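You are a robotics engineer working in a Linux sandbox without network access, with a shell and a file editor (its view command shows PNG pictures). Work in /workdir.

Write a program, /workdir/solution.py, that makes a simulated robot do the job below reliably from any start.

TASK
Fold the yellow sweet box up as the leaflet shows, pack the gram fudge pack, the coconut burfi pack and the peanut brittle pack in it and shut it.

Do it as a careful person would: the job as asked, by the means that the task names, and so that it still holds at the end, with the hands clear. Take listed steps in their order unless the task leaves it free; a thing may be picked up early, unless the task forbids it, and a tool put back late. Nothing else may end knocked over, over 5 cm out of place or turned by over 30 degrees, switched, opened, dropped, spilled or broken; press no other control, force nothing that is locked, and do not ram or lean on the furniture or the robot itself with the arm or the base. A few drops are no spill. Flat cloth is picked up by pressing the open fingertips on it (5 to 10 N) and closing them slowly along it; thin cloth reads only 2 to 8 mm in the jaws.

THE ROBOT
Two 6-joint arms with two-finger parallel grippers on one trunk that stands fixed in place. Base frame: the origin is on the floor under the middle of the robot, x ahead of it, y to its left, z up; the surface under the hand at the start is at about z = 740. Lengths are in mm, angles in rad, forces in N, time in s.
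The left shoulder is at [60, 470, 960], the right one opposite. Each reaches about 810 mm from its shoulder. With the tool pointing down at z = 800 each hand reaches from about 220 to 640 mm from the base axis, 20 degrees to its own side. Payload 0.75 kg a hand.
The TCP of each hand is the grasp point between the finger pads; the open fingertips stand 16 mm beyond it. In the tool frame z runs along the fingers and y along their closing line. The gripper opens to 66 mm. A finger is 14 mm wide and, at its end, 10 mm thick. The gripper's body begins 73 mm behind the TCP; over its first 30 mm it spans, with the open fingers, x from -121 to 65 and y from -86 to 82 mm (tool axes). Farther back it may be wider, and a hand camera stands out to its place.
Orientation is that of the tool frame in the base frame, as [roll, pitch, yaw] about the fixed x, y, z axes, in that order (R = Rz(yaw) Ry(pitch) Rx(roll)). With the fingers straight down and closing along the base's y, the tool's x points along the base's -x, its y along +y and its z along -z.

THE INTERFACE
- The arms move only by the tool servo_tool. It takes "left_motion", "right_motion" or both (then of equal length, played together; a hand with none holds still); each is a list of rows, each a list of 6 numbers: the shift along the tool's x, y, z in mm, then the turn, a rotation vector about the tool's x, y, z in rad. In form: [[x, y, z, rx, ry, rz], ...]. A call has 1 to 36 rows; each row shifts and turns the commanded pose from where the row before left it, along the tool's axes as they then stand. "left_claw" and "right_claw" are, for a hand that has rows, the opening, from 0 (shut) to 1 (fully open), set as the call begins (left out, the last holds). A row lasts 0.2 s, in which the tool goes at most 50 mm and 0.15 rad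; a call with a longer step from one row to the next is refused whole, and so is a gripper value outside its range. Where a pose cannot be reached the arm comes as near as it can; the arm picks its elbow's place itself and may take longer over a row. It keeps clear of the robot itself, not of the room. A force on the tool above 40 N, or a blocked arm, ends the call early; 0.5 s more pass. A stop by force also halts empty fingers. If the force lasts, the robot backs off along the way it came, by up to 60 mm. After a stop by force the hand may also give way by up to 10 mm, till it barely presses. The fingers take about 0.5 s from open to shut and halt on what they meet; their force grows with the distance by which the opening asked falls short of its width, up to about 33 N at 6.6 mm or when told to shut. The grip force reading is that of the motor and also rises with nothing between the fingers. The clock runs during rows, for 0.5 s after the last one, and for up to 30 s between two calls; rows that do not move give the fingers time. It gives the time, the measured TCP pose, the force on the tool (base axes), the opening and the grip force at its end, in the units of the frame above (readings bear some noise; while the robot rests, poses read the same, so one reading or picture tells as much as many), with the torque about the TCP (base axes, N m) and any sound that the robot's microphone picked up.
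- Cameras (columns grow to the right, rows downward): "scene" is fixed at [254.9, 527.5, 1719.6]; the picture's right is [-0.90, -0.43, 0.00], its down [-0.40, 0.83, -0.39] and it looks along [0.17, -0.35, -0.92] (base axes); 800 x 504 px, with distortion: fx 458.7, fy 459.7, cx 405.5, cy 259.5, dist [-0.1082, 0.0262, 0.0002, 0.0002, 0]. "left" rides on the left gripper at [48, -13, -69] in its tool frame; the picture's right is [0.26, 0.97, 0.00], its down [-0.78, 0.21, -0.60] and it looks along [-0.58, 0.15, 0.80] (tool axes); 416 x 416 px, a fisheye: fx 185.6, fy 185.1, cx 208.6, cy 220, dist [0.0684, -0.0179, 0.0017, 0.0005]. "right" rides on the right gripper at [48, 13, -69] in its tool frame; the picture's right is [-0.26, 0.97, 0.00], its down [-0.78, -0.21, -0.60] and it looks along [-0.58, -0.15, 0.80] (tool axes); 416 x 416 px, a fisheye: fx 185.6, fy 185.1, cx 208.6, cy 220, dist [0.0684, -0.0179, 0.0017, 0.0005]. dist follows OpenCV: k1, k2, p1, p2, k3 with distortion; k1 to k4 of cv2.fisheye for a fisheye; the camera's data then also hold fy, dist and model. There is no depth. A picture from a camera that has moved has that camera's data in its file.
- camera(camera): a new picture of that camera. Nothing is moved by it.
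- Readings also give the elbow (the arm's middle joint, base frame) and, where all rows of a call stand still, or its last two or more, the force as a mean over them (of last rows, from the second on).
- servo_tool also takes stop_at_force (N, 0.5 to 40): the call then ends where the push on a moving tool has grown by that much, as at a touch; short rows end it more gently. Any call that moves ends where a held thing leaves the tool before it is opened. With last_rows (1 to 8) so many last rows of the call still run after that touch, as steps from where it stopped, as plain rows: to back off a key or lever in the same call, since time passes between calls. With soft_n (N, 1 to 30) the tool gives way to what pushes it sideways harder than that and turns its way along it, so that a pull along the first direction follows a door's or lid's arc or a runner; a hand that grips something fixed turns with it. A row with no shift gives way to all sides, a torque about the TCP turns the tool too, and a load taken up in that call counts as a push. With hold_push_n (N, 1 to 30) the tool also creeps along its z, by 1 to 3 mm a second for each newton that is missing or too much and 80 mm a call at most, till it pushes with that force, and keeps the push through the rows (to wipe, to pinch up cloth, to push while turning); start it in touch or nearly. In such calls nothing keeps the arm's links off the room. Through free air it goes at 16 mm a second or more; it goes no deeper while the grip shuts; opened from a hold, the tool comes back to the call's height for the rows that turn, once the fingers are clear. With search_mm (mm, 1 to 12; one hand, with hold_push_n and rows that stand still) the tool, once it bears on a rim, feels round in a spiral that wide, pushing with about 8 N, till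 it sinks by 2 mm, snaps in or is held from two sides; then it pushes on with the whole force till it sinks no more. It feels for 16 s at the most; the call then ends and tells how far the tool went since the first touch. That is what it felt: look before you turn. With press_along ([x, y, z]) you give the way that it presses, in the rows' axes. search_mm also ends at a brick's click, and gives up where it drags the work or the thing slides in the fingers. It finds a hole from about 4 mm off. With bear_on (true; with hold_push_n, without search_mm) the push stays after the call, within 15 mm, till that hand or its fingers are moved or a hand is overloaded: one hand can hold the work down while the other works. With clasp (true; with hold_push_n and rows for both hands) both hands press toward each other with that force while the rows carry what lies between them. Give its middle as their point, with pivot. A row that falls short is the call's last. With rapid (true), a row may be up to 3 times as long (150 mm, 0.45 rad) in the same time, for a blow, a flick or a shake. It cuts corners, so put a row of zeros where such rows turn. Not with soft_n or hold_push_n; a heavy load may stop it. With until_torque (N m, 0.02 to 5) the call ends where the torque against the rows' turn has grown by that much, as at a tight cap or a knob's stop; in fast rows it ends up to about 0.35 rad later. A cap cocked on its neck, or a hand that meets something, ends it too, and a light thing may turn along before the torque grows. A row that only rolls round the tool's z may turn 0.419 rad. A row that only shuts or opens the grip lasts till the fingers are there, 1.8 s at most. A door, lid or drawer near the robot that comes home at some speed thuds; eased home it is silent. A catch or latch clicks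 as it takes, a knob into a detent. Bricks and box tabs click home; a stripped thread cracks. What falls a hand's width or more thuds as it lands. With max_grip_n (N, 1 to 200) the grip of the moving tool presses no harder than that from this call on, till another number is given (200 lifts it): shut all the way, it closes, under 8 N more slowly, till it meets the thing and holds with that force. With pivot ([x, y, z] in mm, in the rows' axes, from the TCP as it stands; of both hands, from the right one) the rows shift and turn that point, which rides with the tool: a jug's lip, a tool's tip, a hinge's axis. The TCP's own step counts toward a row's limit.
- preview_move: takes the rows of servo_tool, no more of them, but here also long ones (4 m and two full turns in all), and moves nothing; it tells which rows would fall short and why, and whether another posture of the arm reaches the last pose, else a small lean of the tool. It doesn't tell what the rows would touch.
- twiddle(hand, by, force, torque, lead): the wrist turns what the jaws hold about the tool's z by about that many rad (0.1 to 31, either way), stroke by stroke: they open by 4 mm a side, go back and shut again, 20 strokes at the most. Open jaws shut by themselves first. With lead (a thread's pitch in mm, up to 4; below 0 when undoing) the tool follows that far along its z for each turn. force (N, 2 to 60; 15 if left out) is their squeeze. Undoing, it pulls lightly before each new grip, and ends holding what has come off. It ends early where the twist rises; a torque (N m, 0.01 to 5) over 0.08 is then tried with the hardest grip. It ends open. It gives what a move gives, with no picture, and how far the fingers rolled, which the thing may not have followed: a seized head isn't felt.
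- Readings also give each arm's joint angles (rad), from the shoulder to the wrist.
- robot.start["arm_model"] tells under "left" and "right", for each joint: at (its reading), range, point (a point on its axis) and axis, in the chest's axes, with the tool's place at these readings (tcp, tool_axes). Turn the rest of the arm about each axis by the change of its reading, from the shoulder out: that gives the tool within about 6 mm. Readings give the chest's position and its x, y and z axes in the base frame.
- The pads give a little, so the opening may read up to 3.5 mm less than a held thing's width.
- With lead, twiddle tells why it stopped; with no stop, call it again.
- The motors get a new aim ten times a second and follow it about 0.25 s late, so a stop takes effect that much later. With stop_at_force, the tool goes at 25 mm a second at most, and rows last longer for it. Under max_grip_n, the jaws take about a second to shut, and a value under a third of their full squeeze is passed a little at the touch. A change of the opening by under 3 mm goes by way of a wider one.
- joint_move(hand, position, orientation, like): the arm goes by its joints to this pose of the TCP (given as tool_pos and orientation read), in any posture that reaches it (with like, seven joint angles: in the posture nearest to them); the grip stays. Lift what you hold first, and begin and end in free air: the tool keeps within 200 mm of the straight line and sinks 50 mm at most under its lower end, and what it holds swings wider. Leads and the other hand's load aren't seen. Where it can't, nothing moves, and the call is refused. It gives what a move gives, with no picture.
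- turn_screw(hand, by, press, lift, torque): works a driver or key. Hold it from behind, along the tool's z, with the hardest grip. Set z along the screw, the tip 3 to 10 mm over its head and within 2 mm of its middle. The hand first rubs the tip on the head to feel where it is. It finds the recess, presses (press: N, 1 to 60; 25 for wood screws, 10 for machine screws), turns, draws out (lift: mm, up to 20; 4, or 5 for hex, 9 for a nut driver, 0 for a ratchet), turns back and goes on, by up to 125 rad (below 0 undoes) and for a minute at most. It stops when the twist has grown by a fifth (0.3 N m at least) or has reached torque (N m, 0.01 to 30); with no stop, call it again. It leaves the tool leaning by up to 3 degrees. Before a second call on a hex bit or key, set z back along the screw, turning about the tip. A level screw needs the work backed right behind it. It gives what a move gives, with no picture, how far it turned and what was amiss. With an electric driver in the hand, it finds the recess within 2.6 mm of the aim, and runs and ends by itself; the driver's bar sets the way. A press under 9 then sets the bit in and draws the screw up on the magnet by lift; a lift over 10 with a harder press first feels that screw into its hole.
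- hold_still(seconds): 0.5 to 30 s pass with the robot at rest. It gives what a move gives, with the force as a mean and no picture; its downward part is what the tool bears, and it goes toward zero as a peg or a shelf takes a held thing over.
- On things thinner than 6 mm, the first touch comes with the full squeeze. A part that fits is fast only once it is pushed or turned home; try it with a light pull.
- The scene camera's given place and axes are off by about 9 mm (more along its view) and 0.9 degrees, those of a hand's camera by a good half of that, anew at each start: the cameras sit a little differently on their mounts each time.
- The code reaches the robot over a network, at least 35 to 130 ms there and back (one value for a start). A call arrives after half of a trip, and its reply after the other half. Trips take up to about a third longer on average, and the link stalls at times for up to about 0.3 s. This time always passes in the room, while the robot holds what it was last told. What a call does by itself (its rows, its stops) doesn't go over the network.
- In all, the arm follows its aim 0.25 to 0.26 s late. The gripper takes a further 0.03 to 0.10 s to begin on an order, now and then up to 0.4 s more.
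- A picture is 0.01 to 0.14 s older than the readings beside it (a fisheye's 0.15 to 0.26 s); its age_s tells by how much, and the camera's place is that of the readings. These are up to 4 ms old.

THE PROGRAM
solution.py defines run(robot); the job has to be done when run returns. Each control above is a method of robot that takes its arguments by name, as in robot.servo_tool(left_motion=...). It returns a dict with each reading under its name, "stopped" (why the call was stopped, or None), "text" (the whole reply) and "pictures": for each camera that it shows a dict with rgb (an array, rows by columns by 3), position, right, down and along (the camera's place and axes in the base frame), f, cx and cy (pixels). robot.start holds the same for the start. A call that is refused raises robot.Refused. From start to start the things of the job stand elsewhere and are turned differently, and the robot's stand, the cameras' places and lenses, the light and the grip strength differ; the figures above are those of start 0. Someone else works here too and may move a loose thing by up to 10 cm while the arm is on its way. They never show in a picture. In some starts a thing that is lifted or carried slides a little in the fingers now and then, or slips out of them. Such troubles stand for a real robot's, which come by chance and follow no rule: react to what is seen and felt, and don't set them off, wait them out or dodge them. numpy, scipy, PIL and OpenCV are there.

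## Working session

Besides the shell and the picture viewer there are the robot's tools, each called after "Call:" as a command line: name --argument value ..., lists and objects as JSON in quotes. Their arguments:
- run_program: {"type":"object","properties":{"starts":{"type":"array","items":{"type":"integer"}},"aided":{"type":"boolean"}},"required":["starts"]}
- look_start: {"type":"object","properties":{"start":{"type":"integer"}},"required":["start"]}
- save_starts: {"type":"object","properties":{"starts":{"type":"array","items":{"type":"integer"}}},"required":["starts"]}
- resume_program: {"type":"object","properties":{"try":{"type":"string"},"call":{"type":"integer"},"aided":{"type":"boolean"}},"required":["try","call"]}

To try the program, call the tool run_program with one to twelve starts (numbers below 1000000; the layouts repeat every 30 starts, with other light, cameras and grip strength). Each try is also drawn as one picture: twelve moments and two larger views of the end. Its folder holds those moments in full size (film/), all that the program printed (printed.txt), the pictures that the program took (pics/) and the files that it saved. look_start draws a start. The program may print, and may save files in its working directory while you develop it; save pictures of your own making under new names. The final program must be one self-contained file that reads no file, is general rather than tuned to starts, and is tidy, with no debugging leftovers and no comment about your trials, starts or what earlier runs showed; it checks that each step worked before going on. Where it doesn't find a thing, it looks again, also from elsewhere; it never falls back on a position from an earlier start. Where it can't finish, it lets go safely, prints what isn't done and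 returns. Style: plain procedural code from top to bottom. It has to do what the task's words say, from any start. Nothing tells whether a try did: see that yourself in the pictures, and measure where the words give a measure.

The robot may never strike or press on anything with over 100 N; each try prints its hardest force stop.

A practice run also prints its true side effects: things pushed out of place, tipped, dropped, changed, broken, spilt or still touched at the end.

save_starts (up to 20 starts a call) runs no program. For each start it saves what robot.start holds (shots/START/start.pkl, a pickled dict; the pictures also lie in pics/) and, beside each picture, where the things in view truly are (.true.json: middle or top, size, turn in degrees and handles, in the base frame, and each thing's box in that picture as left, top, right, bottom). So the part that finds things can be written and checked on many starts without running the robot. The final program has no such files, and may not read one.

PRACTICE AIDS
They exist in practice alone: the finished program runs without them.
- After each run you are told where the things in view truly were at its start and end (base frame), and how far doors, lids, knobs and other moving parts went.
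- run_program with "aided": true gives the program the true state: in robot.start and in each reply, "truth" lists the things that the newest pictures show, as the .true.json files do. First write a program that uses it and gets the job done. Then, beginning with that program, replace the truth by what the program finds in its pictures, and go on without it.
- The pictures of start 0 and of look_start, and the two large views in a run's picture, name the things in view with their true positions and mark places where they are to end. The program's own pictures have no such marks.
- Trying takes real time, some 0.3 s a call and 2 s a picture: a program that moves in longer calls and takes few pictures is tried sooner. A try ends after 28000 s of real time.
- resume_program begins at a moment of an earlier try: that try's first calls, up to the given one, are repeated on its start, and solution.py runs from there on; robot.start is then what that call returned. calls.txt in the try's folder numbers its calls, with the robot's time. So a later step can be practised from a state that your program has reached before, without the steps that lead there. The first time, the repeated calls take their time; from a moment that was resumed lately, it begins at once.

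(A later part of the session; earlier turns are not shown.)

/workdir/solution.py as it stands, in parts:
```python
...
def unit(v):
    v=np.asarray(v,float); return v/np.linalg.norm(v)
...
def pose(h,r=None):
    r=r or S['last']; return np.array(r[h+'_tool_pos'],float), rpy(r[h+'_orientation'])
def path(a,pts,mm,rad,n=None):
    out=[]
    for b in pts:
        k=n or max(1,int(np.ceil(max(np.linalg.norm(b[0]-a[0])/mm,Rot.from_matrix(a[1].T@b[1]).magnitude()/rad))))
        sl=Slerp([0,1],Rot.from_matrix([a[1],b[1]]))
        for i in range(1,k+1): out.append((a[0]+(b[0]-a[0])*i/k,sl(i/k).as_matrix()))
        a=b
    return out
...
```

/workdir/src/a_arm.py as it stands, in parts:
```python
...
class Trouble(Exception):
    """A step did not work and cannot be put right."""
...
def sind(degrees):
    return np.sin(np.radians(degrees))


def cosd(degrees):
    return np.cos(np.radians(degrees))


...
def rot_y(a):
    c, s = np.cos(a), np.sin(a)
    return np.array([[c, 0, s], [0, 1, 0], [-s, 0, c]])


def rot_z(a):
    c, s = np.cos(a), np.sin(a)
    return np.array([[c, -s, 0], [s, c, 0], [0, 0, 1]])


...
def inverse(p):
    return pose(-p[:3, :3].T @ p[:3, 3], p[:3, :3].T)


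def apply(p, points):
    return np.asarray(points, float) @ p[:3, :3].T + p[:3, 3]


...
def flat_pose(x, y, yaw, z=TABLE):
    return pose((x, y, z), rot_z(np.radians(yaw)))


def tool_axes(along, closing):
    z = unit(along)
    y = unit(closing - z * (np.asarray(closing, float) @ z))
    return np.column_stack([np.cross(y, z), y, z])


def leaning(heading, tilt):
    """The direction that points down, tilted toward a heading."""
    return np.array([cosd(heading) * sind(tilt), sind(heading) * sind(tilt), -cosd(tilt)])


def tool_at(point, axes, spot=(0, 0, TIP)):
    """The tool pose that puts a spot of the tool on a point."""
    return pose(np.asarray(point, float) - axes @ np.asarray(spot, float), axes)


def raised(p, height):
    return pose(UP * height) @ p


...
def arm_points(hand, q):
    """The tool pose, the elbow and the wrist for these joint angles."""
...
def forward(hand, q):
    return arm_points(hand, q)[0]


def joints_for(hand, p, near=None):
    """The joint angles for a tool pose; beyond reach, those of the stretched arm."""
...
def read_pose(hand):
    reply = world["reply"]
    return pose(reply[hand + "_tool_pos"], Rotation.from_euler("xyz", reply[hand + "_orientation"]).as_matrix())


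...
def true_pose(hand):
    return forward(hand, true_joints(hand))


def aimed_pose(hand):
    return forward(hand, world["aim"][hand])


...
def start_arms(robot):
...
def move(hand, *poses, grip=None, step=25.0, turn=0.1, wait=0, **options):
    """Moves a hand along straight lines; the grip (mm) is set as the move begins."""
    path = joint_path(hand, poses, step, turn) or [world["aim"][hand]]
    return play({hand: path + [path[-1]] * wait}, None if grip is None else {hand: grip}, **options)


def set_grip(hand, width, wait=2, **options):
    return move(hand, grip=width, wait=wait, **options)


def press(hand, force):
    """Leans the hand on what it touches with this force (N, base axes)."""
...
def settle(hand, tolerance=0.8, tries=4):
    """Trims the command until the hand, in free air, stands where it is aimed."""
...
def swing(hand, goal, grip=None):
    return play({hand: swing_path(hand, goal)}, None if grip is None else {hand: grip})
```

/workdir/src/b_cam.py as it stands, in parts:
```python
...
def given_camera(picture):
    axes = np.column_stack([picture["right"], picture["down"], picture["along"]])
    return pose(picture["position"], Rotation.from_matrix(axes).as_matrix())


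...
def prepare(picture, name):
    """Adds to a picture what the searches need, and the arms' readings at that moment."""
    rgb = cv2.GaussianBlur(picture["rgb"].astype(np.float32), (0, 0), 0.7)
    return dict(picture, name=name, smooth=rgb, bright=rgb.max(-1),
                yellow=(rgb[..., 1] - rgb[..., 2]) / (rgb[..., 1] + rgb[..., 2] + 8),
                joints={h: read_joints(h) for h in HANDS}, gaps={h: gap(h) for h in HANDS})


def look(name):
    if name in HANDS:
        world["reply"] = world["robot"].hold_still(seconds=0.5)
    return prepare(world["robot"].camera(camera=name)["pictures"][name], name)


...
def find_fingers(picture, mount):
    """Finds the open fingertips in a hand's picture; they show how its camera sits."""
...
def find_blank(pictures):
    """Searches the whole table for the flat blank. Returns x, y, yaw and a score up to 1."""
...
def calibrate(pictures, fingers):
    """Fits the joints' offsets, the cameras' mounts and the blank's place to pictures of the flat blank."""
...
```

```bash
cd /workdir; mkdir -p ck; cat > src/c_survey.py <<'EOF'


# ---------------------------------------------------------------- looking round

PARK = {"left": (250, 640, 980), "right": (330, -200, 980)}


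def downward(hand, position, roll=0.0):
    """The tool pose at a position with the fingers down and the wrist's roll in degrees."""
    out = np.asarray(position, float) - world["shoulder"][hand]
    return pose(position, tool_axes(-UP, rot_z(np.radians(roll)) @ np.cross(UP, out)))


def park(hand):
    swing(hand, downward(hand, PARK[hand]))


def survey_poses(hand, count):
    """Poses that differ widely in every joint and from which the hand's camera sees the blank."""
    middle = apply(flat_pose(*world["place"]), (0, 40, 0))
    low, high = {"left": ((290, -150, 110), (500, 170, 190)), "right": ((280, -330, 120), (450, -60, 190))}[hand]
    random, options = np.random.default_rng(0), []
    while len(options) < 150:
        position = random.uniform(low, high) + [0, middle[1], TABLE]
        along = leaning(random.uniform(0, 360), random.uniform(0, 40 if hand == "left" else 50))
        p = pose(position, tool_axes(along, leaning(random.uniform(0, 360), 90)))
        q = joints_for(hand, p)
        tool, _, wrist = arm_points(hand, q)
        camera = p @ world["mount"][hand]
        if (np.allclose(tool, p, atol=0.01) and np.all(q > JOINT_LOW + 0.1) and np.all(q < JOINT_HIGH - 0.1)
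                and q[4] > 0.3 and abs(q[3]) < 1.1 and abs(q[5]) < 1.9 and 230 < wrist[0] < 580
                and apply(p, (-121, 0, -100))[0] < 570 and unit(middle - camera[:3, 3]) @ camera[:3, 2] > 0.85):
            options.append(q)
    options, chosen = np.array(options), [world["aim"][hand]]
    spread = options.std(0)
    for _ in range(count):
        distances = np.linalg.norm((options[:, None] - np.array(chosen)) / spread, axis=2).min(1)
        chosen.append(options[distances.argmax()])
    return [forward(hand, q) for q in sorted(chosen[1:], key=lambda q: q[5])]


def survey():
    """Finds the blank, looks at it from many sides and so learns where hands and cameras truly are."""
    start = {name: prepare(picture, name) for name, picture in world["robot"].start["pictures"].items()}
    world["given"] = {h: inverse(read_pose(h)) @ given_camera(start[h]) for h in HANDS}
    world["given"]["scene"] = given_camera(start["scene"])
    world["mount"], fingers = dict(world["given"]), []
    for hand in HANDS:
        shift, edges = find_fingers(start[hand], world["given"][hand])
        world["mount"][hand] = pose(shift) @ world["given"][hand]
        fingers.append((start[hand], edges))
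    park("left")
    pictures = [look("scene"), start["left"]]
    *world["place"], score = find_blank(pictures)
    if score < 0.5:
        raise Trouble("the flat box was not found")
    for hand, count in (("left", 8), ("right", 6)):
        for p in survey_poses(hand, count):
            swing(hand, p)
            pictures.append(look(hand))
        park(hand)
    return calibrate(pictures, fingers)
EOF
cat > dev/h.py <<'EOF'


# ---------------------------------------------------------------- practice harness
import pickle, time, os
np.set_printoptions(precision=1, suppress=True, linewidth=220)
TR = {}
def log(*a, **k):
    with open('log.txt', 'a') as f: print(*a, file=f, **k)
def short(n): return n.replace('yellow sweet box', 'box').replace('box ', '')
class Counting:
    def __init__(s, r): s.r = r; s.n = 0; s.start = r.start; s.Refused = r.Refused; s.note(r.start)
    def note(s, rep):
        for t in rep.get('truth', []) or []: TR[short(t['name'])] = dict(t, n=s.n)
    def __getattr__(s, name):
        def f(**k):
            rep = getattr(s.r, name)(**k); s.n += 1; s.note(rep)
            if rep.get('stopped'): log('  STOP', s.n, rep['stopped'])
            txt = rep.get('text', '')
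            for l in txt.split('\n'):
                if 'sound' in l.lower() or 'click' in l.lower() or 'thud' in l.lower(): log('  SND', s.n, l[:150], [k for k in rep if 'sound' in k or 'hear' in k])
            return rep
        return f
def abbr(k): return ''.join(w[0] for w in k.split()) if k != 'lid' else k
def tbox():
    b = TR['box']; return flat_pose(b['centre'][0], b['centre'][1], b['yaw'])
def angles(all=False):
    n = world['robot'].n
    s = ' '.join('%s=%.0f%s' % (abbr(k), v['now'], '' if v['n'] == n else '?') for k, v in sorted(TR.items()) if 'now' in v and abs(v['now']) > 0.6)
    b = TR['box']; return s + ' | box %s yaw %s tilt %s%s' % (b['centre'], b['yaw'], b['tilt'], '' if b['n'] == n else '?')
def save(name):
    w = {k: v for k, v in world.items() if k not in ('robot',)}
    w['reply'] = {k: v for k, v in w['reply'].items() if k != 'pictures'}
    run = os.path.basename(os.getcwd())
    pickle.dump((w, TR, world['robot'].n), open('ck_%s.pkl' % name, 'wb')); log('== checkpoint', name, 'call', world['robot'].n, 't', world['reply']['time'])
def load(robot, run, name):
    w, tr, n = pickle.load(open('/workdir/runs/%s/ck_%s.pkl' % (run, name), 'rb'))
    world.update(w); TR.update(tr); world['robot'] = Counting(robot); world['robot'].n = n
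    if 'left_tool_pos' in robot.start:
        log('resume diff', np.array(robot.start['left_tool_pos']) - w['reply']['left_tool_pos'], np.array(robot.start['right_tool_pos']) - w['reply']['right_tool_pos'])
def force(h): return np.array(world['reply'][h + '_ft_force'])
def btip(h, spot=(0, 0, TIP)): return apply(inverse(tbox()) @ true_pose(h), spot)
EOF
cat > dev/e6.py <<'EOF'
def run(robot):
    robot = Counting(robot); start_arms(robot)
    t = time.process_time()
    log(survey()); log('cpu', time.process_time() - t)
    log('place', np.array(world['place']), angles())
    for h in HANDS: log(h, np.degrees(world['offset'][h]), world['mount'][h][:3, 3] - world['given'][h][:3, 3])
    save('cal')
    box = flat_pose(*world['place'])
    for h, pts in (('left', [(0, 0, 0, 0), (-200, 0, 90, 30), (0, 280, 200, 35)]), ('right', [(200, 0, 70, 40)])):
        for x, y, az, tilt in pts:
            R = tool_axes(leaning(az, tilt), np.cross(UP, leaning(az, 90)) if tilt else [0, 1, 0])
            p = apply(box, (x, y, 0))
            if joints_for(h, tool_at(p, R))[4] < 0.2: continue
            swing(h, tool_at(p + UP * 70, R), grip=0)
            move(h, tool_at(p + UP * 15, R)); log(h, 'miss', true_pose(h)[:3, 3] - aimed_pose(h)[:3, 3]); n = robot.n
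            settle(h); log('  settled', robot.n - n, true_pose(h)[:3, 3] - aimed_pose(h)[:3, 3])
            move(h, tool_at(p - UP * 10, R), step=5)
            c = apply(true_pose(h), [(a, b, 16) for a in (-7, 7) for b in (-10, 10)])
            log('  lowest', round(c[:, 2].min() - 741.6, 1), 'xy', (true_pose(h)[:3, 3] - aimed_pose(h)[:3, 3])[:2], force(h))
            move(h, tool_at(p + UP * 100, R))
        park(h)
EOF
cat > b <<'EOF'
#!/bin/bash
cd /workdir; cat src/[a-y]_*.py dev/h.py "$@" > solution.py; python3 -c "import ast;ast.parse(open('/workdir/solution.py').read())"
EOF
chmod +x b; ./b dev/e6.py
cat > lastlog <<'EOF'
#!/bin/bash
n=$(ls /workdir/runs | sort -V | tail -1 | cut -d_ -f1)
for d in /workdir/runs/${n}_*; do echo "## $d"; cut -c1-${1:-220} $d/log.txt; grep -v '^$' $d/printed.txt | tail -8 | cut -c1-300; done
EOF
```

```text
(no output)
```

Call:
run_program --starts '[28,0]' --aided true

```text
start 28: the program ran to its end; ended at 171 s after 83 calls; force stops 1, the hardest at 53 N; side effects: none; picture: runs/010_start28/film.png
truly, at the start (base frame, mm): yellow sweet box middle [342.0, 204.0, 741.0], turned -71.0 degrees; gram fudge pack middle [558.0, -57.0, 753.0], turned 117.0 degrees; yellow sweet box inside top [345.0, 205.0, 742.0], turned -71.0 degrees; coconut burfi pack middle [489.0, -88.0, 753.0], turned 112.0 degrees; peanut brittle pack middle [421.0, -119.0, 753.0], turned 116.0 degrees; yellow sweet box right inner wall middle [410.0, 5.0, 741.0], turned to 0.0 degrees (shut 90.0, open 0.0); yellow sweet box right wall top middle [398.0, 41.0, 741.0], turned to 0.0 degrees (shut 90.0, open 0.0); yellow sweet box right front ear middle [290.0, 58.0, 741.0], turned to -0.0 degrees (shut 90.0, open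 0.0); yellow sweet box right outer wall middle [385.0, 78.0, 741.0], turned to 0.0 degrees (shut 90.0, open 0.0); small steel tray middle [489.0, -88.0, 744.0], turned 115.0 degrees; yellow sweet box back wall middle [434.0, 236.0, 741.0], turned to -0.0 degrees (shut 90.0, open 0.0); yellow sweet box right back ear middle [472.0, 120.0, 741.0], turned to 0.0 degrees (shut 90.0, open 0.0); yellow sweet box front wall middle [250.0, 172.0, 741.0], turned to 0.0 degrees (shut 90.0, open 0.0); yellow sweet box left outer wall middle [298.0, 330.0, 741.0], turned to -0.0 degrees (shut 90.0, open 0.0); yellow sweet box left back ear middle [393.0, 351.0, 741.0], turned to 0.0 degrees (shut 90.0, open 0.0); yellow sweet box left front ear middle [211.0, 288.0, 741.0], turned to -0.0 degrees (shut 90.0, open 0.0)
truly, at the end (base frame, mm): yellow sweet box middle [346.0, 207.0, 741.0], turned -71.0 degrees; gram fudge pack middle [558.0, -57.0, 753.0], turned 117.0 degrees; yellow sweet box inside top [350.0, 208.0, 743.0], turned -71.0 degrees; coconut burfi pack middle [489.0, -88.0, 753.0], turned 112.0 degrees; peanut brittle pack middle [421.0, -119.0, 753.0], turned 116.0 degrees; small steel tray middle [489.0, -88.0, 744.0], turned 115.0 degrees; yellow sweet box right inner wall middle [415.0, 7.0, 741.0], turned to 0.1 degrees (shut 90.0, open 0.0); yellow sweet box left inner wall middle [278.0, 406.0, 741.0], turned to 0.2 degrees (shut 90.0, open 0.0); orange t-shirt middle [339.0, 762.0, 778.0]; yellow sweet box right wall top middle [403.0, 44.0, 741.0], turned to -0.1 degrees (shut 90.0, open 0.0); yellow sweet box right front ear middle [295.0, 61.0, 741.0], turned to 0.0 degrees (shut 90.0, open 0.0); yellow sweet box left wall top middle [290.0, 370.0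, 741.0], turned to -0.2 degrees (shut 90.0, open 0.0); yellow sweet box right outer wall middle [390.0, 81.0, 741.0], turned to 0.0 degrees (shut 90.0, open 0.0); yellow sweet box left outer wall middle [303.0, 333.0, 741.0], turned to 0.0 degrees (shut 90.0, open 0.0); yellow sweet box left front ear middle [216.0, 291.0, 741.0], turned to 0.0 degrees (shut 90.0, open 0.0); yellow sweet box left back ear middle [398.0, 353.0, 741.0], turned to 0.0 degrees (shut 90.0, open 0.0)
truly, parts that move: yellow sweet box right inner wall turns from 90 (shut) to 0 (open) degrees: 0 at the start, 0 to 0.4 on the way, 0.1 at the end; yellow sweet box right wall top turns from 90 (shut) to 0 (open) degrees: 0 at the start, -0.4 to 0 on the way, -0.1 at the end; yellow sweet box right front ear turns from 90 (shut) to 0 (open) degrees: -0 at the start, -0 to -0 on the way, 0 at the end; yellow sweet box right outer wall turns from 90 (shut) to 0 (open) degrees: 0 at the start, 0 to 0 on the way, 0 at the end; yellow sweet box back wall turns from 90 (shut) to 0 (open) degrees: -0 at the start, -0 to -0 on the way, -0 at the end; yellow sweet box right back ear turns from 90 (shut) to 0 (open) degrees: 0 at the start, 0 to 0 on the way, 0 at the end; yellow sweet box front wall turns from 90 (shut) to 0 (open) degrees: 0 at the start, 0 to 0.1 on the way, 0.1 at the end; yellow sweet box left outer wall turns from 90 (shut) to 0 (open) degrees: -0 at the start, -0 to -0 on the way, 0 at the end

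start 0: the program ran to its end; ended at 134 s after 74 calls; force stops 2, the hardest at 40 N; side effects: none; picture: runs/010_start0/film.png
truly, at the start (base frame, mm): yellow sweet box middle [347.0, 310.0, 741.0], turned -107.0 degrees; gram fudge pack middle [419.0, -28.0, 753.0], turned -109.0 degrees; yellow sweet box inside top [351.0, 309.0, 742.0], turned -107.0 degrees; coconut burfi pack middle [489.0, -54.0, 753.0], turned -114.0 degrees; peanut brittle pack middle [559.0, -81.0, 753.0], turned -110.0 degrees; yellow sweet box back wall middle [440.0, 282.0, 741.0], turned to -0.0 degrees (shut 90.0, open 0.0); yellow sweet box front wall middle [254.0, 338.0, 741.0], turned to 0.0 degrees (shut 90.0, open 0.0); yellow sweet box left outer wall middle [385.0, 438.0, 741.0], turned to -0.0 degrees (shut 90.0, open 0.0); yellow sweet box left back ear middle [474.0, 399.0, 741.0], turned to 0.0 degrees (shut 90.0, open 0.0); yellow sweet box left front ear middle [290.0, 454.0, 741.0], turned to -0.0 degrees (shut 90.0, open 0.0); yellow sweet box left wall top middle [397.0, 476.0, 741.0], turned to 0.0 degrees (shut 90.0, open 0.0); yellow sweet box right outer wall middle [309.0, 182.0, 741.0], turned to 0.0 degrees (shut 90.0, open 0.0); yellow sweet box right back ear middle [404.0, 166.0, 741.0], turned to 0.0 degrees (shut 90.0, open 0.0); yellow sweet box right front ear middle [220.0, 221.0, 741.0], turned to -0.0 degrees (shut 90.0, open 0.0); yellow sweet box left inner wall middle [408.0, 512.0, 741.0], turned to 0.0 degrees (shut 90.0, open 0.0); yellow sweet box lid middle [532.0, 255.0, 741.0], turned to -0.0 degrees (shut 90.0, open 0.0)
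truly, at the end (base frame, mm): yellow sweet box middle [349.0, 310.0, 741.0], turned -107.0 degrees; gram fudge pack middle [419.0, -28.0, 753.0], turned -109.0 degrees; yellow sweet box inside top [353.0, 309.0, 742.0], turned -107.0 degrees; coconut burfi pack middle [489.0, -54.0, 753.0], turned -114.0 degrees; peanut brittle pack middle [559.0, -81.0, 753.0], turned -110.0 degrees; yellow sweet box lid middle [534.0, 254.0, 741.0], turned to 0.0 degrees (shut 90.0, open 0.0); yellow sweet box left lid wing middle [568.0, 364.0, 741.0], turned to 0.0 degrees (shut 90.0, open 0.0); yellow sweet box back wall middle [442.0, 282.0, 741.0], turned to -0.0 degrees (shut 90.0, open 0.0); yellow sweet box tuck flap middle [623.0, 228.0, 741.0], turned to -0.0 degrees (shut 90.0, open 0.0); yellow sweet box left back ear middle [476.0, 399.0, 741.0], turned to 0.0 degrees (shut 90.0, open 0.0); yellow sweet box right lid wing middle [502.0, 144.0, 741.0], turned to 0.0 degrees (shut 90.0, open 0.0); yellow sweet box right back ear middle [406.0, 166.0, 741.0], turned to 0.0 degrees (shut 90.0, open 0.0); sweet box leaflet middle [780.0, 220.0, 873.0], turned -90.0 degrees; yellow sweet box left outer wall middle [387.0, 438.0, 741.0], turned to 0.1 degrees (shut 90.0, open 0.0); yellow sweet box left wall top middle [399.0, 476.0, 741.0], turned to -0.8 degrees (shut 90.0, open 0.0); yellow sweet box right outer wall middle [310.0, 183.0, 741.0], turned to 0.0 degrees (shut 90.0, open 0.0)
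truly, parts that move: yellow sweet box back wall turns from 90 (shut) to 0 (open) degrees: -0 at the start, -0 to -0 on the way, -0 at the end; yellow sweet box front wall turns from 90 (shut) to 0 (open) degrees: 0 at the start, 0 to 0.1 on the way, 0.1 at the end; yellow sweet box left outer wall turns from 90 (shut) to 0 (open) degrees: -0 at the start, -0 to 0.1 on the way, 0.1 at the end; yellow sweet box left back ear turns from 90 (shut) to 0 (open) degrees: 0 at the start, 0 to 0 on the way, 0 at the end; yellow sweet box left front ear turns from 90 (shut) to 0 (open) degrees: -0 at the start, -0 to -0 on the way, 0 at the end; yellow sweet box left wall top turns from 90 (shut) to 0 (open) degrees: 0 at the start, -1 to 0 on the way, -0.8 at the end; yellow sweet box right outer wall turns from 90 (shut) to 0 (open) degrees: 0 at the start, 0 to 0.1 on the way, 0 at the end; yellow sweet box right back ear turns from 90 (shut) to 0 (open) degrees: 0 at the start, 0 to 0 on the way, 0 at the end
```

```bash
cd /workdir; ./lastlog
```

```text
## /workdir/runs/010_start0
[np.int64(244), np.int64(221), np.int64(158), np.int64(179), np.int64(127), np.int64(197), np.int64(180), np.int64(180), np.int64(169), np.int64(125), np.int64(211), np.int64(203), np.int64(216), np.int64(217), np.int64(
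cpu 11.806295211999998
place [ 346.1  311.5 -106.6]  | box [347.0, 310.0, 741.0] yaw -107.0 tilt 0
left [-0.4 -0.2  0.3  0.6  0.   1.7] [-1.1 -1.5  2.7]
right [-0.8 -0.3  0.1  2.8 -0.4 -3.8] [ 4.4 -2.1 -2.8]
== checkpoint cal call 46 t 83.4
left miss [-0.7 -1.   3.1]
  settled 4 [-0.7  0.9  0.4]
  STOP 53 stopped in row 5 (left hand): the force on the tool passed its limit at 40 N (the readings are from after the stop); the commanded pose is now the measured one
  lowest 1.3 xy [0. 0.] [0.3 0.8 0. ]
left miss [-0.4 -1.3  1.2]
  settled 4 [-0.3 -1.1 -1.9]
  STOP 61 stopped in row 5 (left hand): the force on the tool passed its limit at 40 N (the readings are from after the stop); the commanded pose is now the measured one
  lowest 0.3 xy [0. 0.] [-1.7 -1.3  6.3]
left miss [-4.4  2.3 40.6]
  settled 4 [-15.5   3.5  31.6]
  lowest 26.8 xy [-14.9   0.4] [-0.9  0.7  1.4]
## /workdir/runs/010_start28
[np.int64(213), np.int64(235), np.int64(155), np.int64(166), np.int64(167), np.int64(201), np.int64(154), np.int64(178), np.int64(103), np.int64(164), np.int64(186), np.int64(175), np.int64(173), np.int64(155), np.int64(
cpu 13.204830114
place [346.3 202.3 -70.9]  | box [342.0, 204.0, 741.0] yaw -71.0 tilt 0
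left [-0.4 -0.2  0.2  2.  -1.8  2.3] [-5.7  4.7  0.9]
right [ 0.6  0.3 -0.1 -2.  -1.3 -4.3] [-5.   2.1  1. ]
== checkpoint cal call 47 t 96.3
left miss [ 0.6 -3.2  2.1]
  settled 4 [ 0.5 -0.6  0.8]
  lowest 0.1 xy [ 0.9 -1.8] [-10.1  10.4  24.3]
left miss [ 1.8 -3.6  3.9]
  settled 4 [-0.3 -0.3  0.4]
  STOP 62 stopped in row 5 (left hand): the force on the tool passed its limit at 53 N (the readings are from after the stop); the commanded pose is now the measured one
  lowest 0.5 xy [0. 0.] [ 1.5 -1.   0.8]
left miss [-6.2  0.4  9.8]
  settled 4 [-17.2  -0.7   1.9]
  lowest 0.2 xy [-17.2  -0.3] [15.6 -2.5 10.8]
right miss [-4.1 -0.7 -3.5]
  settled 4 [ 0.2 -0.1  0.4]
  lowest -0.4 xy [2.1 5.4] [-7.5 -9.7 16.9]
```

```bash
cd /workdir
cat >> dev/h.py <<'EOF'
def bias():
    world['bias'] = flat_pose(*world['place']) @ inverse(tbox())
def ebox(): return world['bias'] @ tbox()
def etip(h, spot=(0, 0, TIP)): return apply(inverse(ebox()) @ true_pose(h), spot)
def in_box(point, along, closing, spot=(0, 0, TIP), box=None):
    return (ebox() if box is None else box) @ tool_at(point, tool_axes(along, closing), spot)
def best_flip(h, p):
    a, b = p, p @ pose(axes=rot_z(np.pi))
    return min((a, b), key=lambda x: abs(joints_for(h, x)[5]))
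def down_on(h, p, grip=None, f=3):
    swing(h, raised(p, 60), grip=grip); move(h, raised(p, 6)); settle(h); move(h, p, step=3); press(h, -f * UP)
EOF
cat > dev/e7.py <<'EOF'
def run(robot):
    load(robot, '010_start28', 'cal'); look('scene'); bias()
    h = 'left'
    for name, X0, Xh, Y in (('ear', 151.3, 94.1, 90), ('inner', 245.7, 175.3, 0)):
        box = ebox(); O = (0, -10, 16); L = X0 - Xh
        P = lambda x, z: in_box((-x, Y, z), -UP, (-1, 0, 0), O, box)
        log(name, joints_for(h, P(X0, 0)))
        down_on(h, P(X0 + 4, 0), grip=0, f=2); log(etip(h, O), force(h))
        for x in (X0 + 1, X0 - 1, X0 - 3, X0 - 5, X0 - 7):
            move(h, P(x, 0)); log(x, etip(h, O), force(h), angles())
        world['push'][h] = np.zeros(3)
        for a in range(3, 46, 3):
            move(h, P(Xh + L * cosd(a) - 7 - a * 0.5, L * sind(a))); log(a, etip(h, O), angles())
        move(h, P(X0, 60)); log(angles())
EOF
./b dev/e7.py
```

```text
(no output)
```

Call:
resume_program --try "010_start28" --call 47 --aided true

```text
start 28: the program ran to its end; ended at 150 s after 61 calls; force stops 0; side effects: sweets tray was pushed out of place; picture: runs/011_start28/film.png
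truly, at the start (base frame, mm): yellow sweet box middle [342.0, 204.0, 741.0], turned -71.0 degrees; gram fudge pack middle [558.0, -57.0, 753.0], turned 117.0 degrees; yellow sweet box inside top [345.0, 205.0, 742.0], turned -71.0 degrees; coconut burfi pack middle [489.0, -88.0, 753.0], turned 112.0 degrees; peanut brittle pack middle [421.0, -119.0, 753.0], turned 116.0 degrees; yellow sweet box right inner wall middle [410.0, 5.0, 741.0], turned to 0.0 degrees (shut 90.0, open 0.0); yellow sweet box right wall top middle [398.0, 41.0, 741.0], turned to 0.0 degrees (shut 90.0, open 0.0); yellow sweet box right front ear middle [290.0, 58.0, 741.0], turned to -0.0 degrees (shut 90.0, open 0.0); yellow sweet box right outer wall middle [385.0, 78.0, 741.0], turned to 0.0 degrees (shut 90.0, open 0.0); small steel tray middle [489.0, -88.0, 744.0], turned 115.0 degrees; yellow sweet box back wall middle [434.0, 236.0, 741.0], turned to -0.0 degrees (shut 90.0, open 0.0); yellow sweet box right back ear middle [472.0, 120.0, 741.0], turned to 0.0 degrees (shut 90.0, open 0.0); yellow sweet box front wall middle [250.0, 172.0, 741.0], turned to 0.0 degrees (shut 90.0, open 0.0); yellow sweet box left outer wall middle [298.0, 330.0, 741.0], turned to -0.0 degrees (shut 90.0, open 0.0); yellow sweet box left back ear middle [393.0, 351.0, 741.0], turned to 0.0 degrees (shut 90.0, open 0.0); yellow sweet box left front ear middle [211.0, 288.0, 741.0], turned to -0.0 degrees (shut 90.0, open 0.0)
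truly, at the end (base frame, mm): yellow sweet box middle [363.0, 139.0, 741.0], turned -73.0 degrees; gram fudge pack middle [574.0, -109.0, 753.0], turned 121.0 degrees; yellow sweet box inside top [367.0, 140.0, 743.0], turned -73.0 degrees; coconut burfi pack middle [509.0, -144.0, 753.0], turned 115.0 degrees; peanut brittle pack middle [442.0, -178.0, 753.0], turned 118.0 degrees; yellow sweet box left inner wall middle [300.0, 341.0, 742.0], turned to 0.6 degrees (shut 90.0, open 0.0); yellow sweet box left wall top middle [312.0, 304.0, 741.0], turned to 0.3 degrees (shut 90.0, open 0.0); yellow sweet box left outer wall middle [323.0, 267.0, 741.0], turned to -0.0 degrees (shut 90.0, open 0.0); yellow sweet box left front ear middle [235.0, 227.0, 741.0], turned to -0.0 degrees (shut 90.0, open 0.0); yellow sweet box left back ear middle [418.0, 284.0, 741.0], turned to -0.0 degrees (shut 90.0, open 0.0); yellow sweet box left lid wing middle [514.0, 306.0, 741.0], turned to -0.0 degrees (shut 90.0, open 0.0); yellow sweet box right inner wall middle [425.0, -62.0, 743.0], turned to 0.8 degrees (shut 90.0, open 0.0); small steel tray middle [510.0, -147.0, 744.0], turned 118.0 degrees; yellow sweet box right wall top middle [414.0, -26.0, 742.0], turned to 0.7 degrees (shut 90.0, open 0.0); yellow sweet box right front ear middle [307.0, -5.0, 742.0], turned to 1.2 degrees (shut 90.0, open 0.0); yellow sweet box front wall middle [270.0, 111.0, 741.0], turned to -0.0 degrees (shut 90.0, open 0.0)
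truly, parts that move: yellow sweet box right inner wall turns from 90 (shut) to 0 (open) degrees: 0 at the start, 0 to 1.1 on the way, 0.8 at the end; yellow sweet box right wall top turns from 90 (shut) to 0 (open) degrees: 0 at the start, 0 to 1.1 on the way, 0.7 at the end; yellow sweet box right front ear turns from 90 (shut) to 0 (open) degrees: -0 at the start, -0 to 1.2 on the way, 1.2 at the end; yellow sweet box right outer wall turns from 90 (shut) to 0 (open) degrees: 0 at the start, 0 to 0 on the way, 0 at the end; yellow sweet box back wall turns from 90 (shut) to 0 (open) degrees: -0 at the start, -0.1 to -0 on the way, -0 at the end; yellow sweet box right back ear turns from 90 (shut) to 0 (open) degrees: 0 at the start, 0 to 1.1 on the way, 1.1 at the end; yellow sweet box front wall turns from 90 (shut) to 0 (open) degrees: 0 at the start, 0 to 0 on the way, -0 at the end; yellow sweet box left outer wall turns from 90 (shut) to 0 (open) degrees: -0 at the start, -0 to 10.6 on the way, -0 at the end
```

```bash
cd /workdir; ./lastlog
```

```text
## /workdir/runs/011_start28
resume diff [-0.5  0.2  0. ] [ 0.9  0.7 -0.4]
ear [ 0.3  0.4  2.2 -0.   0.5  0.6]
[-155.    89.9    0.1] [ 0.3 -0.7  3.9]
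152.3 [-154.7   89.3   -0. ] [-6.9  1.7  2.6]  | box [342.0, 204.0, 741.0] yaw -71.0 tilt 0
150.3 [-152.7   89.2   -0.2] [-7.2  3.   3.3]  | box [342.0, 204.0, 741.0] yaw -71.0 tilt 0
148.3 [-150.8   89.     0.1] [-6.4  3.3  3.2]  | box [342.0, 204.0, 741.0] yaw -71.0 tilt 0
146.3 [-149.4   89.    -0.1] [-7.2  4.   4.5]  | box [342.0, 204.0, 741.0] yaw -71.0 tilt 0
144.3 [-149.2   89.8   -0.2] [-7.4  4.4  4.3]  | box [342.0, 202.0, 741.0] yaw -71.0 tilt 0
3 [-149.3   89.9    1.4] lbe=1 | box [343.0, 199.0, 741.0] yaw -71.0 tilt 0
6 [-149.6   90.     4.5] lbe=4 | box [343.0, 198.0, 741.0] yaw -71.0 tilt 0
9 [-148.4   90.2    7. ] lbe=6 | box [343.0, 198.0, 741.0] yaw -71.0 tilt 0
12 [-148.1   91.3    9.4] lbe=8 | box [343.0, 196.0, 742.0] yaw -71.0 tilt 0
15 [-149.3   88.3   12.2] lbe=8 | box [344.0, 195.0, 742.0] yaw -72.0 tilt 1
18 [-149.    88.6   15.2] lbe=9 | box [344.0, 193.0, 744.0] yaw -72.0 tilt 1
21 [-149.3   88.7   18.7] lbe=9 rbe=1 | box [345.0, 190.0, 745.0] yaw -72.0 tilt 2
24 [-148.7   89.2   20.6] lbe=9 rbe=1 | box [345.0, 188.0, 746.0] yaw -72.0 tilt 2
27 [-148.3   89.4   24.1] lbe=9 rbe=1 | box [346.0, 185.0, 748.0] yaw -72.0 tilt 3
30 [-148.1   89.4   26.5] lbe=9 rbe=1 | box [347.0, 183.0, 749.0] yaw -72.0 tilt 3
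33 [-146.7   90.3   28.4] lbe=9 rbe=1 | box [347.0, 181.0, 750.0] yaw -72.0 tilt 4
36 [-147.4   90.1   30.8] lbe=9 rbe=1 | box [348.0, 178.0, 751.0] yaw -72.0 tilt 4
39 [-147.9   88.6   33.5] lbe=10 rbe=1 | box [348.0, 176.0, 752.0] yaw -73.0 tilt 5
42 [-147.7   88.6   35.7] lbe=10 rbe=1 | box [349.0, 173.0, 753.0] yaw -73.0 tilt 5
45 [-146.3   88.9   38. ] lbe=10 rbe=1 | box [350.0, 171.0, 754.0] yaw -73.0 tilt 5
rbe=1? | box [350.0, 171.0, 741.0] yaw -73.0 tilt 0
inner [ 0.3  0.2  2.6 -0.   0.3  0.5]
[-247.2    1.1    1.8] [-4.2  1.   4.8]
246.7 [-246.9    0.4    1.2] [-5.5  1.9  2.4] rbe=1? riw=1 rwt=1? | box [350.0, 171.0, 741.0] yaw -73.0 tilt 0
244.7 [-244.8    0.3    1.4] [-5.5  2.   3.5] rbe=1? riw=1 rwt=1? | box [350.0, 171.0, 741.0] yaw -73.0 tilt 0
242.7 [-244.3   -0.     0.5] [-8.4  5.7  5.7] rbe=1? riw=1 rwt=1? | box [350.0, 171.0, 741.0] yaw -73.0 tilt 0
240.7 [-244.6   -0.7    0.2] [-6.1  4.6  3.7] rbe=1? riw=1 rwt=1? | box [351.0, 169.0, 741.0] yaw -73.0 tilt 0
238.7 [-244.5   -0.1    0.4] [-6.2  4.6  3.2] rbe=1? riw=1 rwt=1? | box [351.0, 167.0, 741.0] yaw -73.0 tilt 0
3 [-244.2   -0.8    3.2] low=1 rbe=1? riw=1 rwt=1? | box [352.0, 166.0, 741.0] yaw -73.0 tilt 0
6 [-244.8   -0.5    6.4] low=2 lwt=1 rbe=1? riw=1 rwt=1? | box [353.0, 164.0, 741.0] yaw -73.0 tilt 0
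9 [-244.6   -1.6   10.6] liw=1 low=3 lwt=1 rbe=1? riw=1 rwt=1? | box [353.0, 163.0, 741.0] yaw -73.0 tilt 0
12 [-243.1   -1.3   13.9] liw=2 low=3 lwt=2 rbe=1? riw=1 rwt=1? | box [353.0, 162.0, 741.0] yaw -73.0 tilt 0
15 [-243.6   -1.3   18.2] liw=3 low=4 lwt=3 rbe=1? riw=1 rwt=1 | box [354.0, 159.0, 741.0] yaw -73.0 tilt 0
18 [-242.3   -1.    22.4] liw=3 low=5 lwt=4 rbe=1? riw=1 rwt=1 | box [354.0, 158.0, 741.0] yaw -73.0 tilt 0
21 [-241.6   -0.7   24.5] liw=4 low=6 lwt=4 rbe=1? riw=1 rwt=1 | box [355.0, 157.0, 741.0] yaw -73.0 tilt 0
24 [-241.5   -1.2   27.6] liw=4 low=6 lwt=5 rbe=1? riw=1 rwt=1 | box [356.0, 155.0, 741.0] yaw -73.0 tilt 0
27 [-241.    -1.4   31. ] liw=5 low=7 lwt=5 rbe=1? riw=1 rwt=1 | box [357.0, 152.0, 741.0] yaw -73.0 tilt 0
30 [-239.2   -1.1   35.1] liw=6 low=8 lwt=6 rbe=1? riw=1 rwt=1 | box [357.0, 151.0, 741.0] yaw -73.0 tilt 0
33 [-238.4   -1.3   38. ] liw=6 low=8 lwt=7 rbe=1? riw=1 rwt=1 | box [358.0, 148.0, 741.0] yaw -73.0 tilt 0
36 [-238.3   -0.8   40.5] liw=7 low=9 lwt=7 rbe=1? riw=1 rwt=1 | box [359.0, 146.0, 741.0] yaw -73.0 tilt 0
39 [-237.4   -1.3   43.4] liw=7 low=9 lwt=8 rbe=1? riw=1 rwt=1 | box [361.0, 143.0, 741.0] yaw -73.0 tilt 0
42 [-236.    -0.8   46.3] liw=8 low=10 lwt=8 rbe=1? riw=1 rwt=1 | box [361.0, 141.0, 741.0] yaw -73.0 tilt 0
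45 [-234.7   -0.9   48.9] liw=8 low=11 lwt=9 rbe=1? riw=1 rwt=1 | box [362.0, 139.0, 741.0] yaw -73.0 tilt 0
rbe=1? rfe=1 riw=1 rwt=1 | box [363.0, 139.0, 741.0] yaw -73.0 tilt 0
```

```bash
cd /workdir
cat > tmp/lay.py <<'EOF'
import json,glob,numpy as np
for s in range(30):
    T={}
    for f in glob.glob(f'shots/{s}/pics/*.true.json'):
        for t in json.load(open(f))['things']: T[t['name']]=t
    b=T['yellow sweet box']; P=[T[k] for k in T if k.endswith('pack')]
    tr=[T[k] for k in T if 'tray' in k and T[k]['centre'][1]<300]
    if tr: c=np.array(tr[0]['centre'][:2]); yaw=tr[0]['yaw']; sz=tr[0]['size']
    else: c=np.mean([p['centre'][:2] for p in P],0); yaw=np.mean([p['yaw'] for p in P]); sz=[140,240]
    a=np.radians(yaw); R=np.array([[np.cos(a),-np.sin(a)],[np.sin(a),np.cos(a)]])
    C=c+np.array([[1,1],[1,-1],[-1,-1],[-1,1]])*np.array(sz[:2])/2@R.T
    lf=[T[k] for k in T if 'leaflet' in k]
    print(s,b['centre'][:2],b['yaw'],'dR',round(np.hypot(b['centre'][0]-60,b['centre'][1]+470)),'tray',c.round(),round(yaw),len(P),bool(tr),'ymax',C[C[:,1].argmax()].round(),'x',C[:,0].min().round(),C[:,0].max().round(),'leaf',lf[0]['centre'][:2] if lf else None, lf[0]['size'] if lf and s<3 else '')
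EOF
python3 tmp/lay.py
```

```text
0 [347.0, 310.0] -107.0 dR 831 tray [489. -54.] -111 3 False ymax [402.  54.] x 352.0 626.0 leaf None 
1 [346.0, 372.0] -59.0 dR 889 tray [397. -27.] -138 3 True ymax [369. 109.] x 265.0 529.0 leaf None 
2 [386.0, 340.0] -61.0 dR 873 tray [ 412. -134.] 163 3 True ymax [380.   1.] x 310.0 514.0 leaf None 
3 [331.0, 346.0] -124.0 dR 860 tray [471. -57.] -48 3 True ymax [513.  75.] x 335.0 607.0 leaf None 
4 [316.0, 381.0] -87.0 dR 889 tray [501.  -3.] 22 3 True ymax [521. 134.] x 391.0 611.0 leaf None 
5 [298.0, 354.0] -86.0 dR 858 tray [458. -51.] 124 3 True ymax [518.  74.] x 319.0 597.0 leaf None 
6 [422.0, 254.0] -50.0 dR 809 tray [ 557. -101.] -97 3 False ymax [446. -17.] x 429.0 684.0 leaf None 
7 [414.0, 261.0] -80.0 dR 812 tray [ 479. -141.] 155 3 True ymax [466.  -3.] x 365.0 593.0 leaf None 
8 [369.0, 272.0] -95.0 dR 804 tray [ 433. -160.] 42 3 True ymax [405. -24.] x 301.0 565.0 leaf None 
9 [351.0, 272.0] -110.0 dR 797 tray [ 393. -130.] 93 3 True ymax [509. -54.] x 270.0 516.0 leaf None 
10 [264.0, 292.0] -77.0 dR 789 tray [490.  23.] 172 3 True ymax [437. 152.] x 404.0 576.0 leaf None 
11 [307.0, 236.0] -101.0 dR 748 tray [489. -45.] 73 3 True ymax [395.  57.] x 354.0 624.0 leaf None 
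12 [332.0, 341.0] -93.0 dR 855 tray [396. -59.] 93 3 True ymax [512.  17.] x 273.0 519.0 leaf None 
13 [346.0, 309.0] -99.0 dR 830 tray [516. -14.] -148 3 False ymax [512. 125.] x 393.0 639.0 leaf None 
14 [442.0, 289.0] -58.0 dR 850 tray [ 558. -168.] 22 3 False ymax [578. -31.] x 448.0 668.0 leaf None 
15 [308.0, 333.0] -87.0 dR 840 tray [404. -99.] 105 3 False ymax [501.  -0.] x 270.0 538.0 leaf None 
16 [414.0, 272.0] -85.0 dR 822 tray [ 514. -151.] 116 3 True ymax [591. -35.] x 375.0 653.0 leaf None 
17 [259.0, 339.0] -78.0 dR 833 tray [451. -54.] 26 3 True ymax [461.  85.] x 335.0 567.0 leaf None 
18 [458.0, 289.0] -57.0 dR 857 tray [ 575. -103.] -115 3 False ymax [496.  11.] x 437.0 713.0 leaf None 
19 [357.0, 259.0] -105.0 dR 787 tray [ 586. -159.] -161 3 False ymax [613. -23.] x 480.0 691.0 leaf None 
20 [363.0, 257.0] -59.0 dR 788 tray [ 348. -144.] 176 3 True ymax [287. -19.] x 270.0 426.0 leaf None 
21 [284.0, 322.0] -106.0 dR 823 tray [476. -33.] -104 3 False ymax [376.  64.] x 343.0 609.0 leaf None 
22 [371.0, 321.0] -97.0 dR 850 tray [470. -85.] -54 3 False ymax [526.  42.] x 332.0 608.0 leaf None 
23 [380.0, 285.0] -69.0 dR 820 tray [ 586. -128.] -154 3 False ymax [596.  11.] x 470.0 701.0 leaf None 
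24 [341.0, 386.0] -81.0 dR 901 tray [437. -63.] 171 3 True ymax [387.  66.] x 349.0 525.0 leaf None 
25 [369.0, 338.0] -116.0 dR 865 tray [478.  -7.] 91 3 True ymax [597.  65.] x 357.0 599.0 leaf None 
26 [346.0, 380.0] -78.0 dR 897 tray [523. -45.] -61 3 True ymax [594.  74.] x 384.0 662.0 leaf None 
27 [432.0, 380.0] -68.0 dR 928 tray [499. -72.] 72 3 False ymax [407.  31.] x 364.0 635.0 leaf None 
28 [342.0, 204.0] -71.0 dR 731 tray [489. -88.] 115 3 True ymax [568.  26.] x 351.0 627.0 leaf None 
29 [401.0, 309.0] -76.0 dR 850 tray [527. -52.] 126 3 True ymax [583.  75.] x 389.0 665.0 leaf None 
```

```bash
cd /workdir; cat > dev/p0.py <<'EOF'
def hinge_frame(box, point, out):
    """x outward along the flat panel, z up, y along the crease."""
    out = np.r_[out, 0.0]
    return box @ pose(np.r_[point, CARD / 2], np.column_stack([out, np.cross(UP, out), UP]))
def folded(frame, a): return frame @ pose(axes=rot_y(-np.radians(a)))
def pick_flip(h, poses):
    F = pose(axes=rot_z(np.pi))
    def cost(ps):
        q = None; c = 0
        for p in ps:
            q = joints_for(h, p, q)
            c = max(c, np.max(np.abs(q[3::2])) + 10 * np.max(np.maximum(q - JOINT_HIGH, JOINT_LOW - q).clip(0)))
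        return c
    return np.eye(4) if cost(poses) < cost([p @ F for p in poses]) else F
def pinch_up(h, frame, L, top=50, f=10, verbose=True):
    g = L - 13; g0 = min(66, g + 12); centre = L + 5 - g0 / 2
    frame = frame @ pose((centre + g / 2 + 1 - L, 0, 0))
    R = rot_y(np.radians(1.4)) @ tool_axes(-UP, (1, 0, 0))
    T = tool_at((L - 1 - g / 2, 0, 0), R)
    T = T @ pick_flip(h, [folded(frame, a) @ T for a in (0, 25, top)])
    log('q', np.array([joints_for(h, folded(frame, a) @ T) for a in (0, top)]).ravel())
    down_on(h, frame @ T, grip=g0, f=f); log('down', apply(inverse(frame) @ true_pose(h), (0, 0, 16)), force(h), angles())
    set_grip(h, g); log('shut', gap(h), world['reply'][h + '_grasp_force'], apply(inverse(frame) @ true_pose(h), (0, 0, 16)), force(h), angles())
    for a in range(10, top + 1, 10):
        move(h, *[folded(frame, b) @ T for b in (a - 7.5, a - 5, a - 2.5, a)])
        if verbose: log(a, gap(h), world['reply'][h + '_grasp_force'], (true_pose(h) - aimed_pose(h))[:3, 3], force(h), angles())
    move(h, *[folded(frame, b) @ T for b in np.arange(top - 5, top - 26, -5)]); log('back', angles())
    set_grip(h, 66); world['push'][h] = np.zeros(3)
    move(h, aimed_pose(h) @ pose((0, 0, -30)), raised(aimed_pose(h) @ pose((0, 0, -30)), 40)); log('free', angles())
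def pinch_turn(h, frame, L, now, goal, spring=25, depth=16, tilt=45, verbose=True):
    a0 = max(now, 90 - tilt); R = tool_axes((-1, 0, 0), (0, 0, 1))
    T = tool_at((L - depth, 0, 0), R)
    T = T @ pick_flip(h, [folded(frame, a) @ T for a in (a0, (a0 + goal) / 2, goal + spring)])
    g0 = 24
    edge = folded(frame, now) @ pose((L, 0, 0)) @ pose(axes=rot_y(-np.radians(a0 - now))) @ pose((-L, 0, g0 / 2 - 5))
    swing(h, raised(edge @ pose((35, 0, 0)) @ T, 50), grip=g0); move(h, edge @ pose((25, 0, 0)) @ T); settle(h)
    move(h, edge @ T, step=8); log('in', (true_pose(h) - aimed_pose(h))[:3, 3], force(h), angles())
    up = lambda a: raised(folded(frame, a) @ T, 1.5)
    move(h, up(a0), step=5, grip=0, wait=2); log('shut', gap(h), world['reply'][h + '_grasp_force'], force(h), angles())
    for a in np.linspace(a0, goal + spring, 5)[1:]:
        move(h, *[up(b) for b in np.linspace(a - (goal + spring - a0) / 4, a, 5)[1:]])
        if verbose: log(round(a), (true_pose(h) - aimed_pose(h))[:3, 3], force(h), angles())
    move(h, *[up(b) for b in np.linspace(goal + spring, goal, 5)[1:]]); log('back', angles())
    set_grip(h, 24); move(h, aimed_pose(h) @ pose((0, 0, -45))); log('free', angles())
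EOF
cat > dev/e8.py <<'EOF'
def run(robot):
    load(robot, '010_start0', 'cal'); look('scene'); bias()
    h = 'left'
    for name, s, Y in (('left back ear', -1, 92), ('right back ear', 1, 92)):
        pinch_up(h, hinge_frame(ebox(), (s * 94.1, Y), (s, 0)), 57.2)
        pinch_turn(h, hinge_frame(ebox(), (s * 94.1, Y), (s, 0)), 57.2, TR[name]['now'], 90)
    save('ears')
EOF
./b dev/p0.py dev/e8.py
```

```text
(no output)
```

Call:
resume_program --try "010_start0" --call 46 --aided true

```text
start 0: the program ran to its end; ended at 171 s after 65 calls; force stops 2, the hardest at 53 N; side effects: none; picture: runs/012_start0/film.png
truly, at the start (base frame, mm): yellow sweet box middle [347.0, 310.0, 741.0], turned -107.0 degrees; gram fudge pack middle [419.0, -28.0, 753.0], turned -109.0 degrees; yellow sweet box inside top [351.0, 309.0, 742.0], turned -107.0 degrees; coconut burfi pack middle [489.0, -54.0, 753.0], turned -114.0 degrees; peanut brittle pack middle [559.0, -81.0, 753.0], turned -110.0 degrees; yellow sweet box back wall middle [440.0, 282.0, 741.0], turned to -0.0 degrees (shut 90.0, open 0.0); yellow sweet box front wall middle [254.0, 338.0, 741.0], turned to 0.0 degrees (shut 90.0, open 0.0); yellow sweet box left outer wall middle [385.0, 438.0, 741.0], turned to -0.0 degrees (shut 90.0, open 0.0); yellow sweet box left back ear middle [474.0, 399.0, 741.0], turned to 0.0 degrees (shut 90.0, open 0.0); yellow sweet box left front ear middle [290.0, 454.0, 741.0], turned to -0.0 degrees (shut 90.0, open 0.0); yellow sweet box left wall top middle [397.0, 476.0, 741.0], turned to 0.0 degrees (shut 90.0, open 0.0); yellow sweet box right outer wall middle [309.0, 182.0, 741.0], turned to 0.0 degrees (shut 90.0, open 0.0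); yellow sweet box right back ear middle [404.0, 166.0, 741.0], turned to 0.0 degrees (shut 90.0, open 0.0); yellow sweet box right front ear middle [220.0, 221.0, 741.0], turned to -0.0 degrees (shut 90.0, open 0.0); yellow sweet box left inner wall middle [408.0, 512.0, 741.0], turned to 0.0 degrees (shut 90.0, open 0.0); yellow sweet box lid middle [532.0, 255.0, 741.0], turned to -0.0 degrees (shut 90.0, open 0.0)
truly, at the end (base frame, mm): yellow sweet box middle [347.0, 311.0, 741.0], turned -106.0 degrees; gram fudge pack middle [419.0, -28.0, 753.0], turned -109.0 degrees; yellow sweet box inside top [351.0, 310.0, 743.0], turned -106.0 degrees; coconut burfi pack middle [489.0, -54.0, 753.0], turned -114.0 degrees; peanut brittle pack middle [559.0, -81.0, 753.0], turned -110.0 degrees; yellow sweet box right back ear middle [405.0, 167.0, 741.0], turned to 0.0 degrees (shut 90.0, open 0.0); yellow sweet box back wall middle [441.0, 284.0, 741.0], turned to 0.0 degrees (shut 90.0, open 0.0); yellow sweet box right outer wall middle [310.0, 183.0, 741.0], turned to 0.0 degrees (shut 90.0, open 0.0); yellow sweet box right lid wing middle [501.0, 147.0, 741.0], turned to 0.1 degrees (shut 90.0, open 0.0); yellow sweet box right wall top middle [299.0, 145.0, 741.0], turned to -0.0 degrees (shut 90.0, open 0.0); yellow sweet box lid middle [533.0, 257.0, 741.0], turned to -0.0 degrees (shut 90.0, open 0.0); yellow sweet box right inner wall middle [288.0, 108.0, 741.0], turned to 0.0 degrees (shut 90.0, open 0.0); yellow sweet box right front ear middle [221.0, 221.0, 741.0], turned to 0.0 degrees (shut 90.0, open 0.0); yellow sweet box front wall middle [254.0, 338.0, 741.0], turned to -0.0 degrees (shut 90.0, open 0.0); yellow sweet box left back ear middle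 [473.0, 401.0, 741.0], turned to 0.0 degrees (shut 90.0, open 0.0); yellow sweet box tuck flap middle [622.0, 231.0, 741.0], turned to -0.0 degrees (shut 90.0, open 0.0)
truly, parts that move: yellow sweet box back wall turns from 90 (shut) to 0 (open) degrees: -0 at the start, -0 to -0 on the way, 0 at the end; yellow sweet box front wall turns from 90 (shut) to 0 (open) degrees: 0 at the start, 0 to 0 on the way, -0 at the end; yellow sweet box left outer wall turns from 90 (shut) to 0 (open) degrees: -0 at the start, -0 to 0.2 on the way, 0 at the end; yellow sweet box left back ear turns from 90 (shut) to 0 (open) degrees: 0 at the start, 0 to 0.1 on the way, 0 at the end; yellow sweet box left front ear turns from 90 (shut) to 0 (open) degrees: -0 at the start, -0 to 0.3 on the way, 0.3 at the end; yellow sweet box left wall top turns from 90 (shut) to 0 (open) degrees: 0 at the start, 0 to 0 on the way, -0 at the end; yellow sweet box right outer wall turns from 90 (shut) to 0 (open) degrees: 0 at the start, 0 to 0.1 on the way, 0 at the end; yellow sweet box right back ear turns from 90 (shut) to 0 (open) degrees: 0 at the start, 0 to 0.2 on the way, 0 at the end
```

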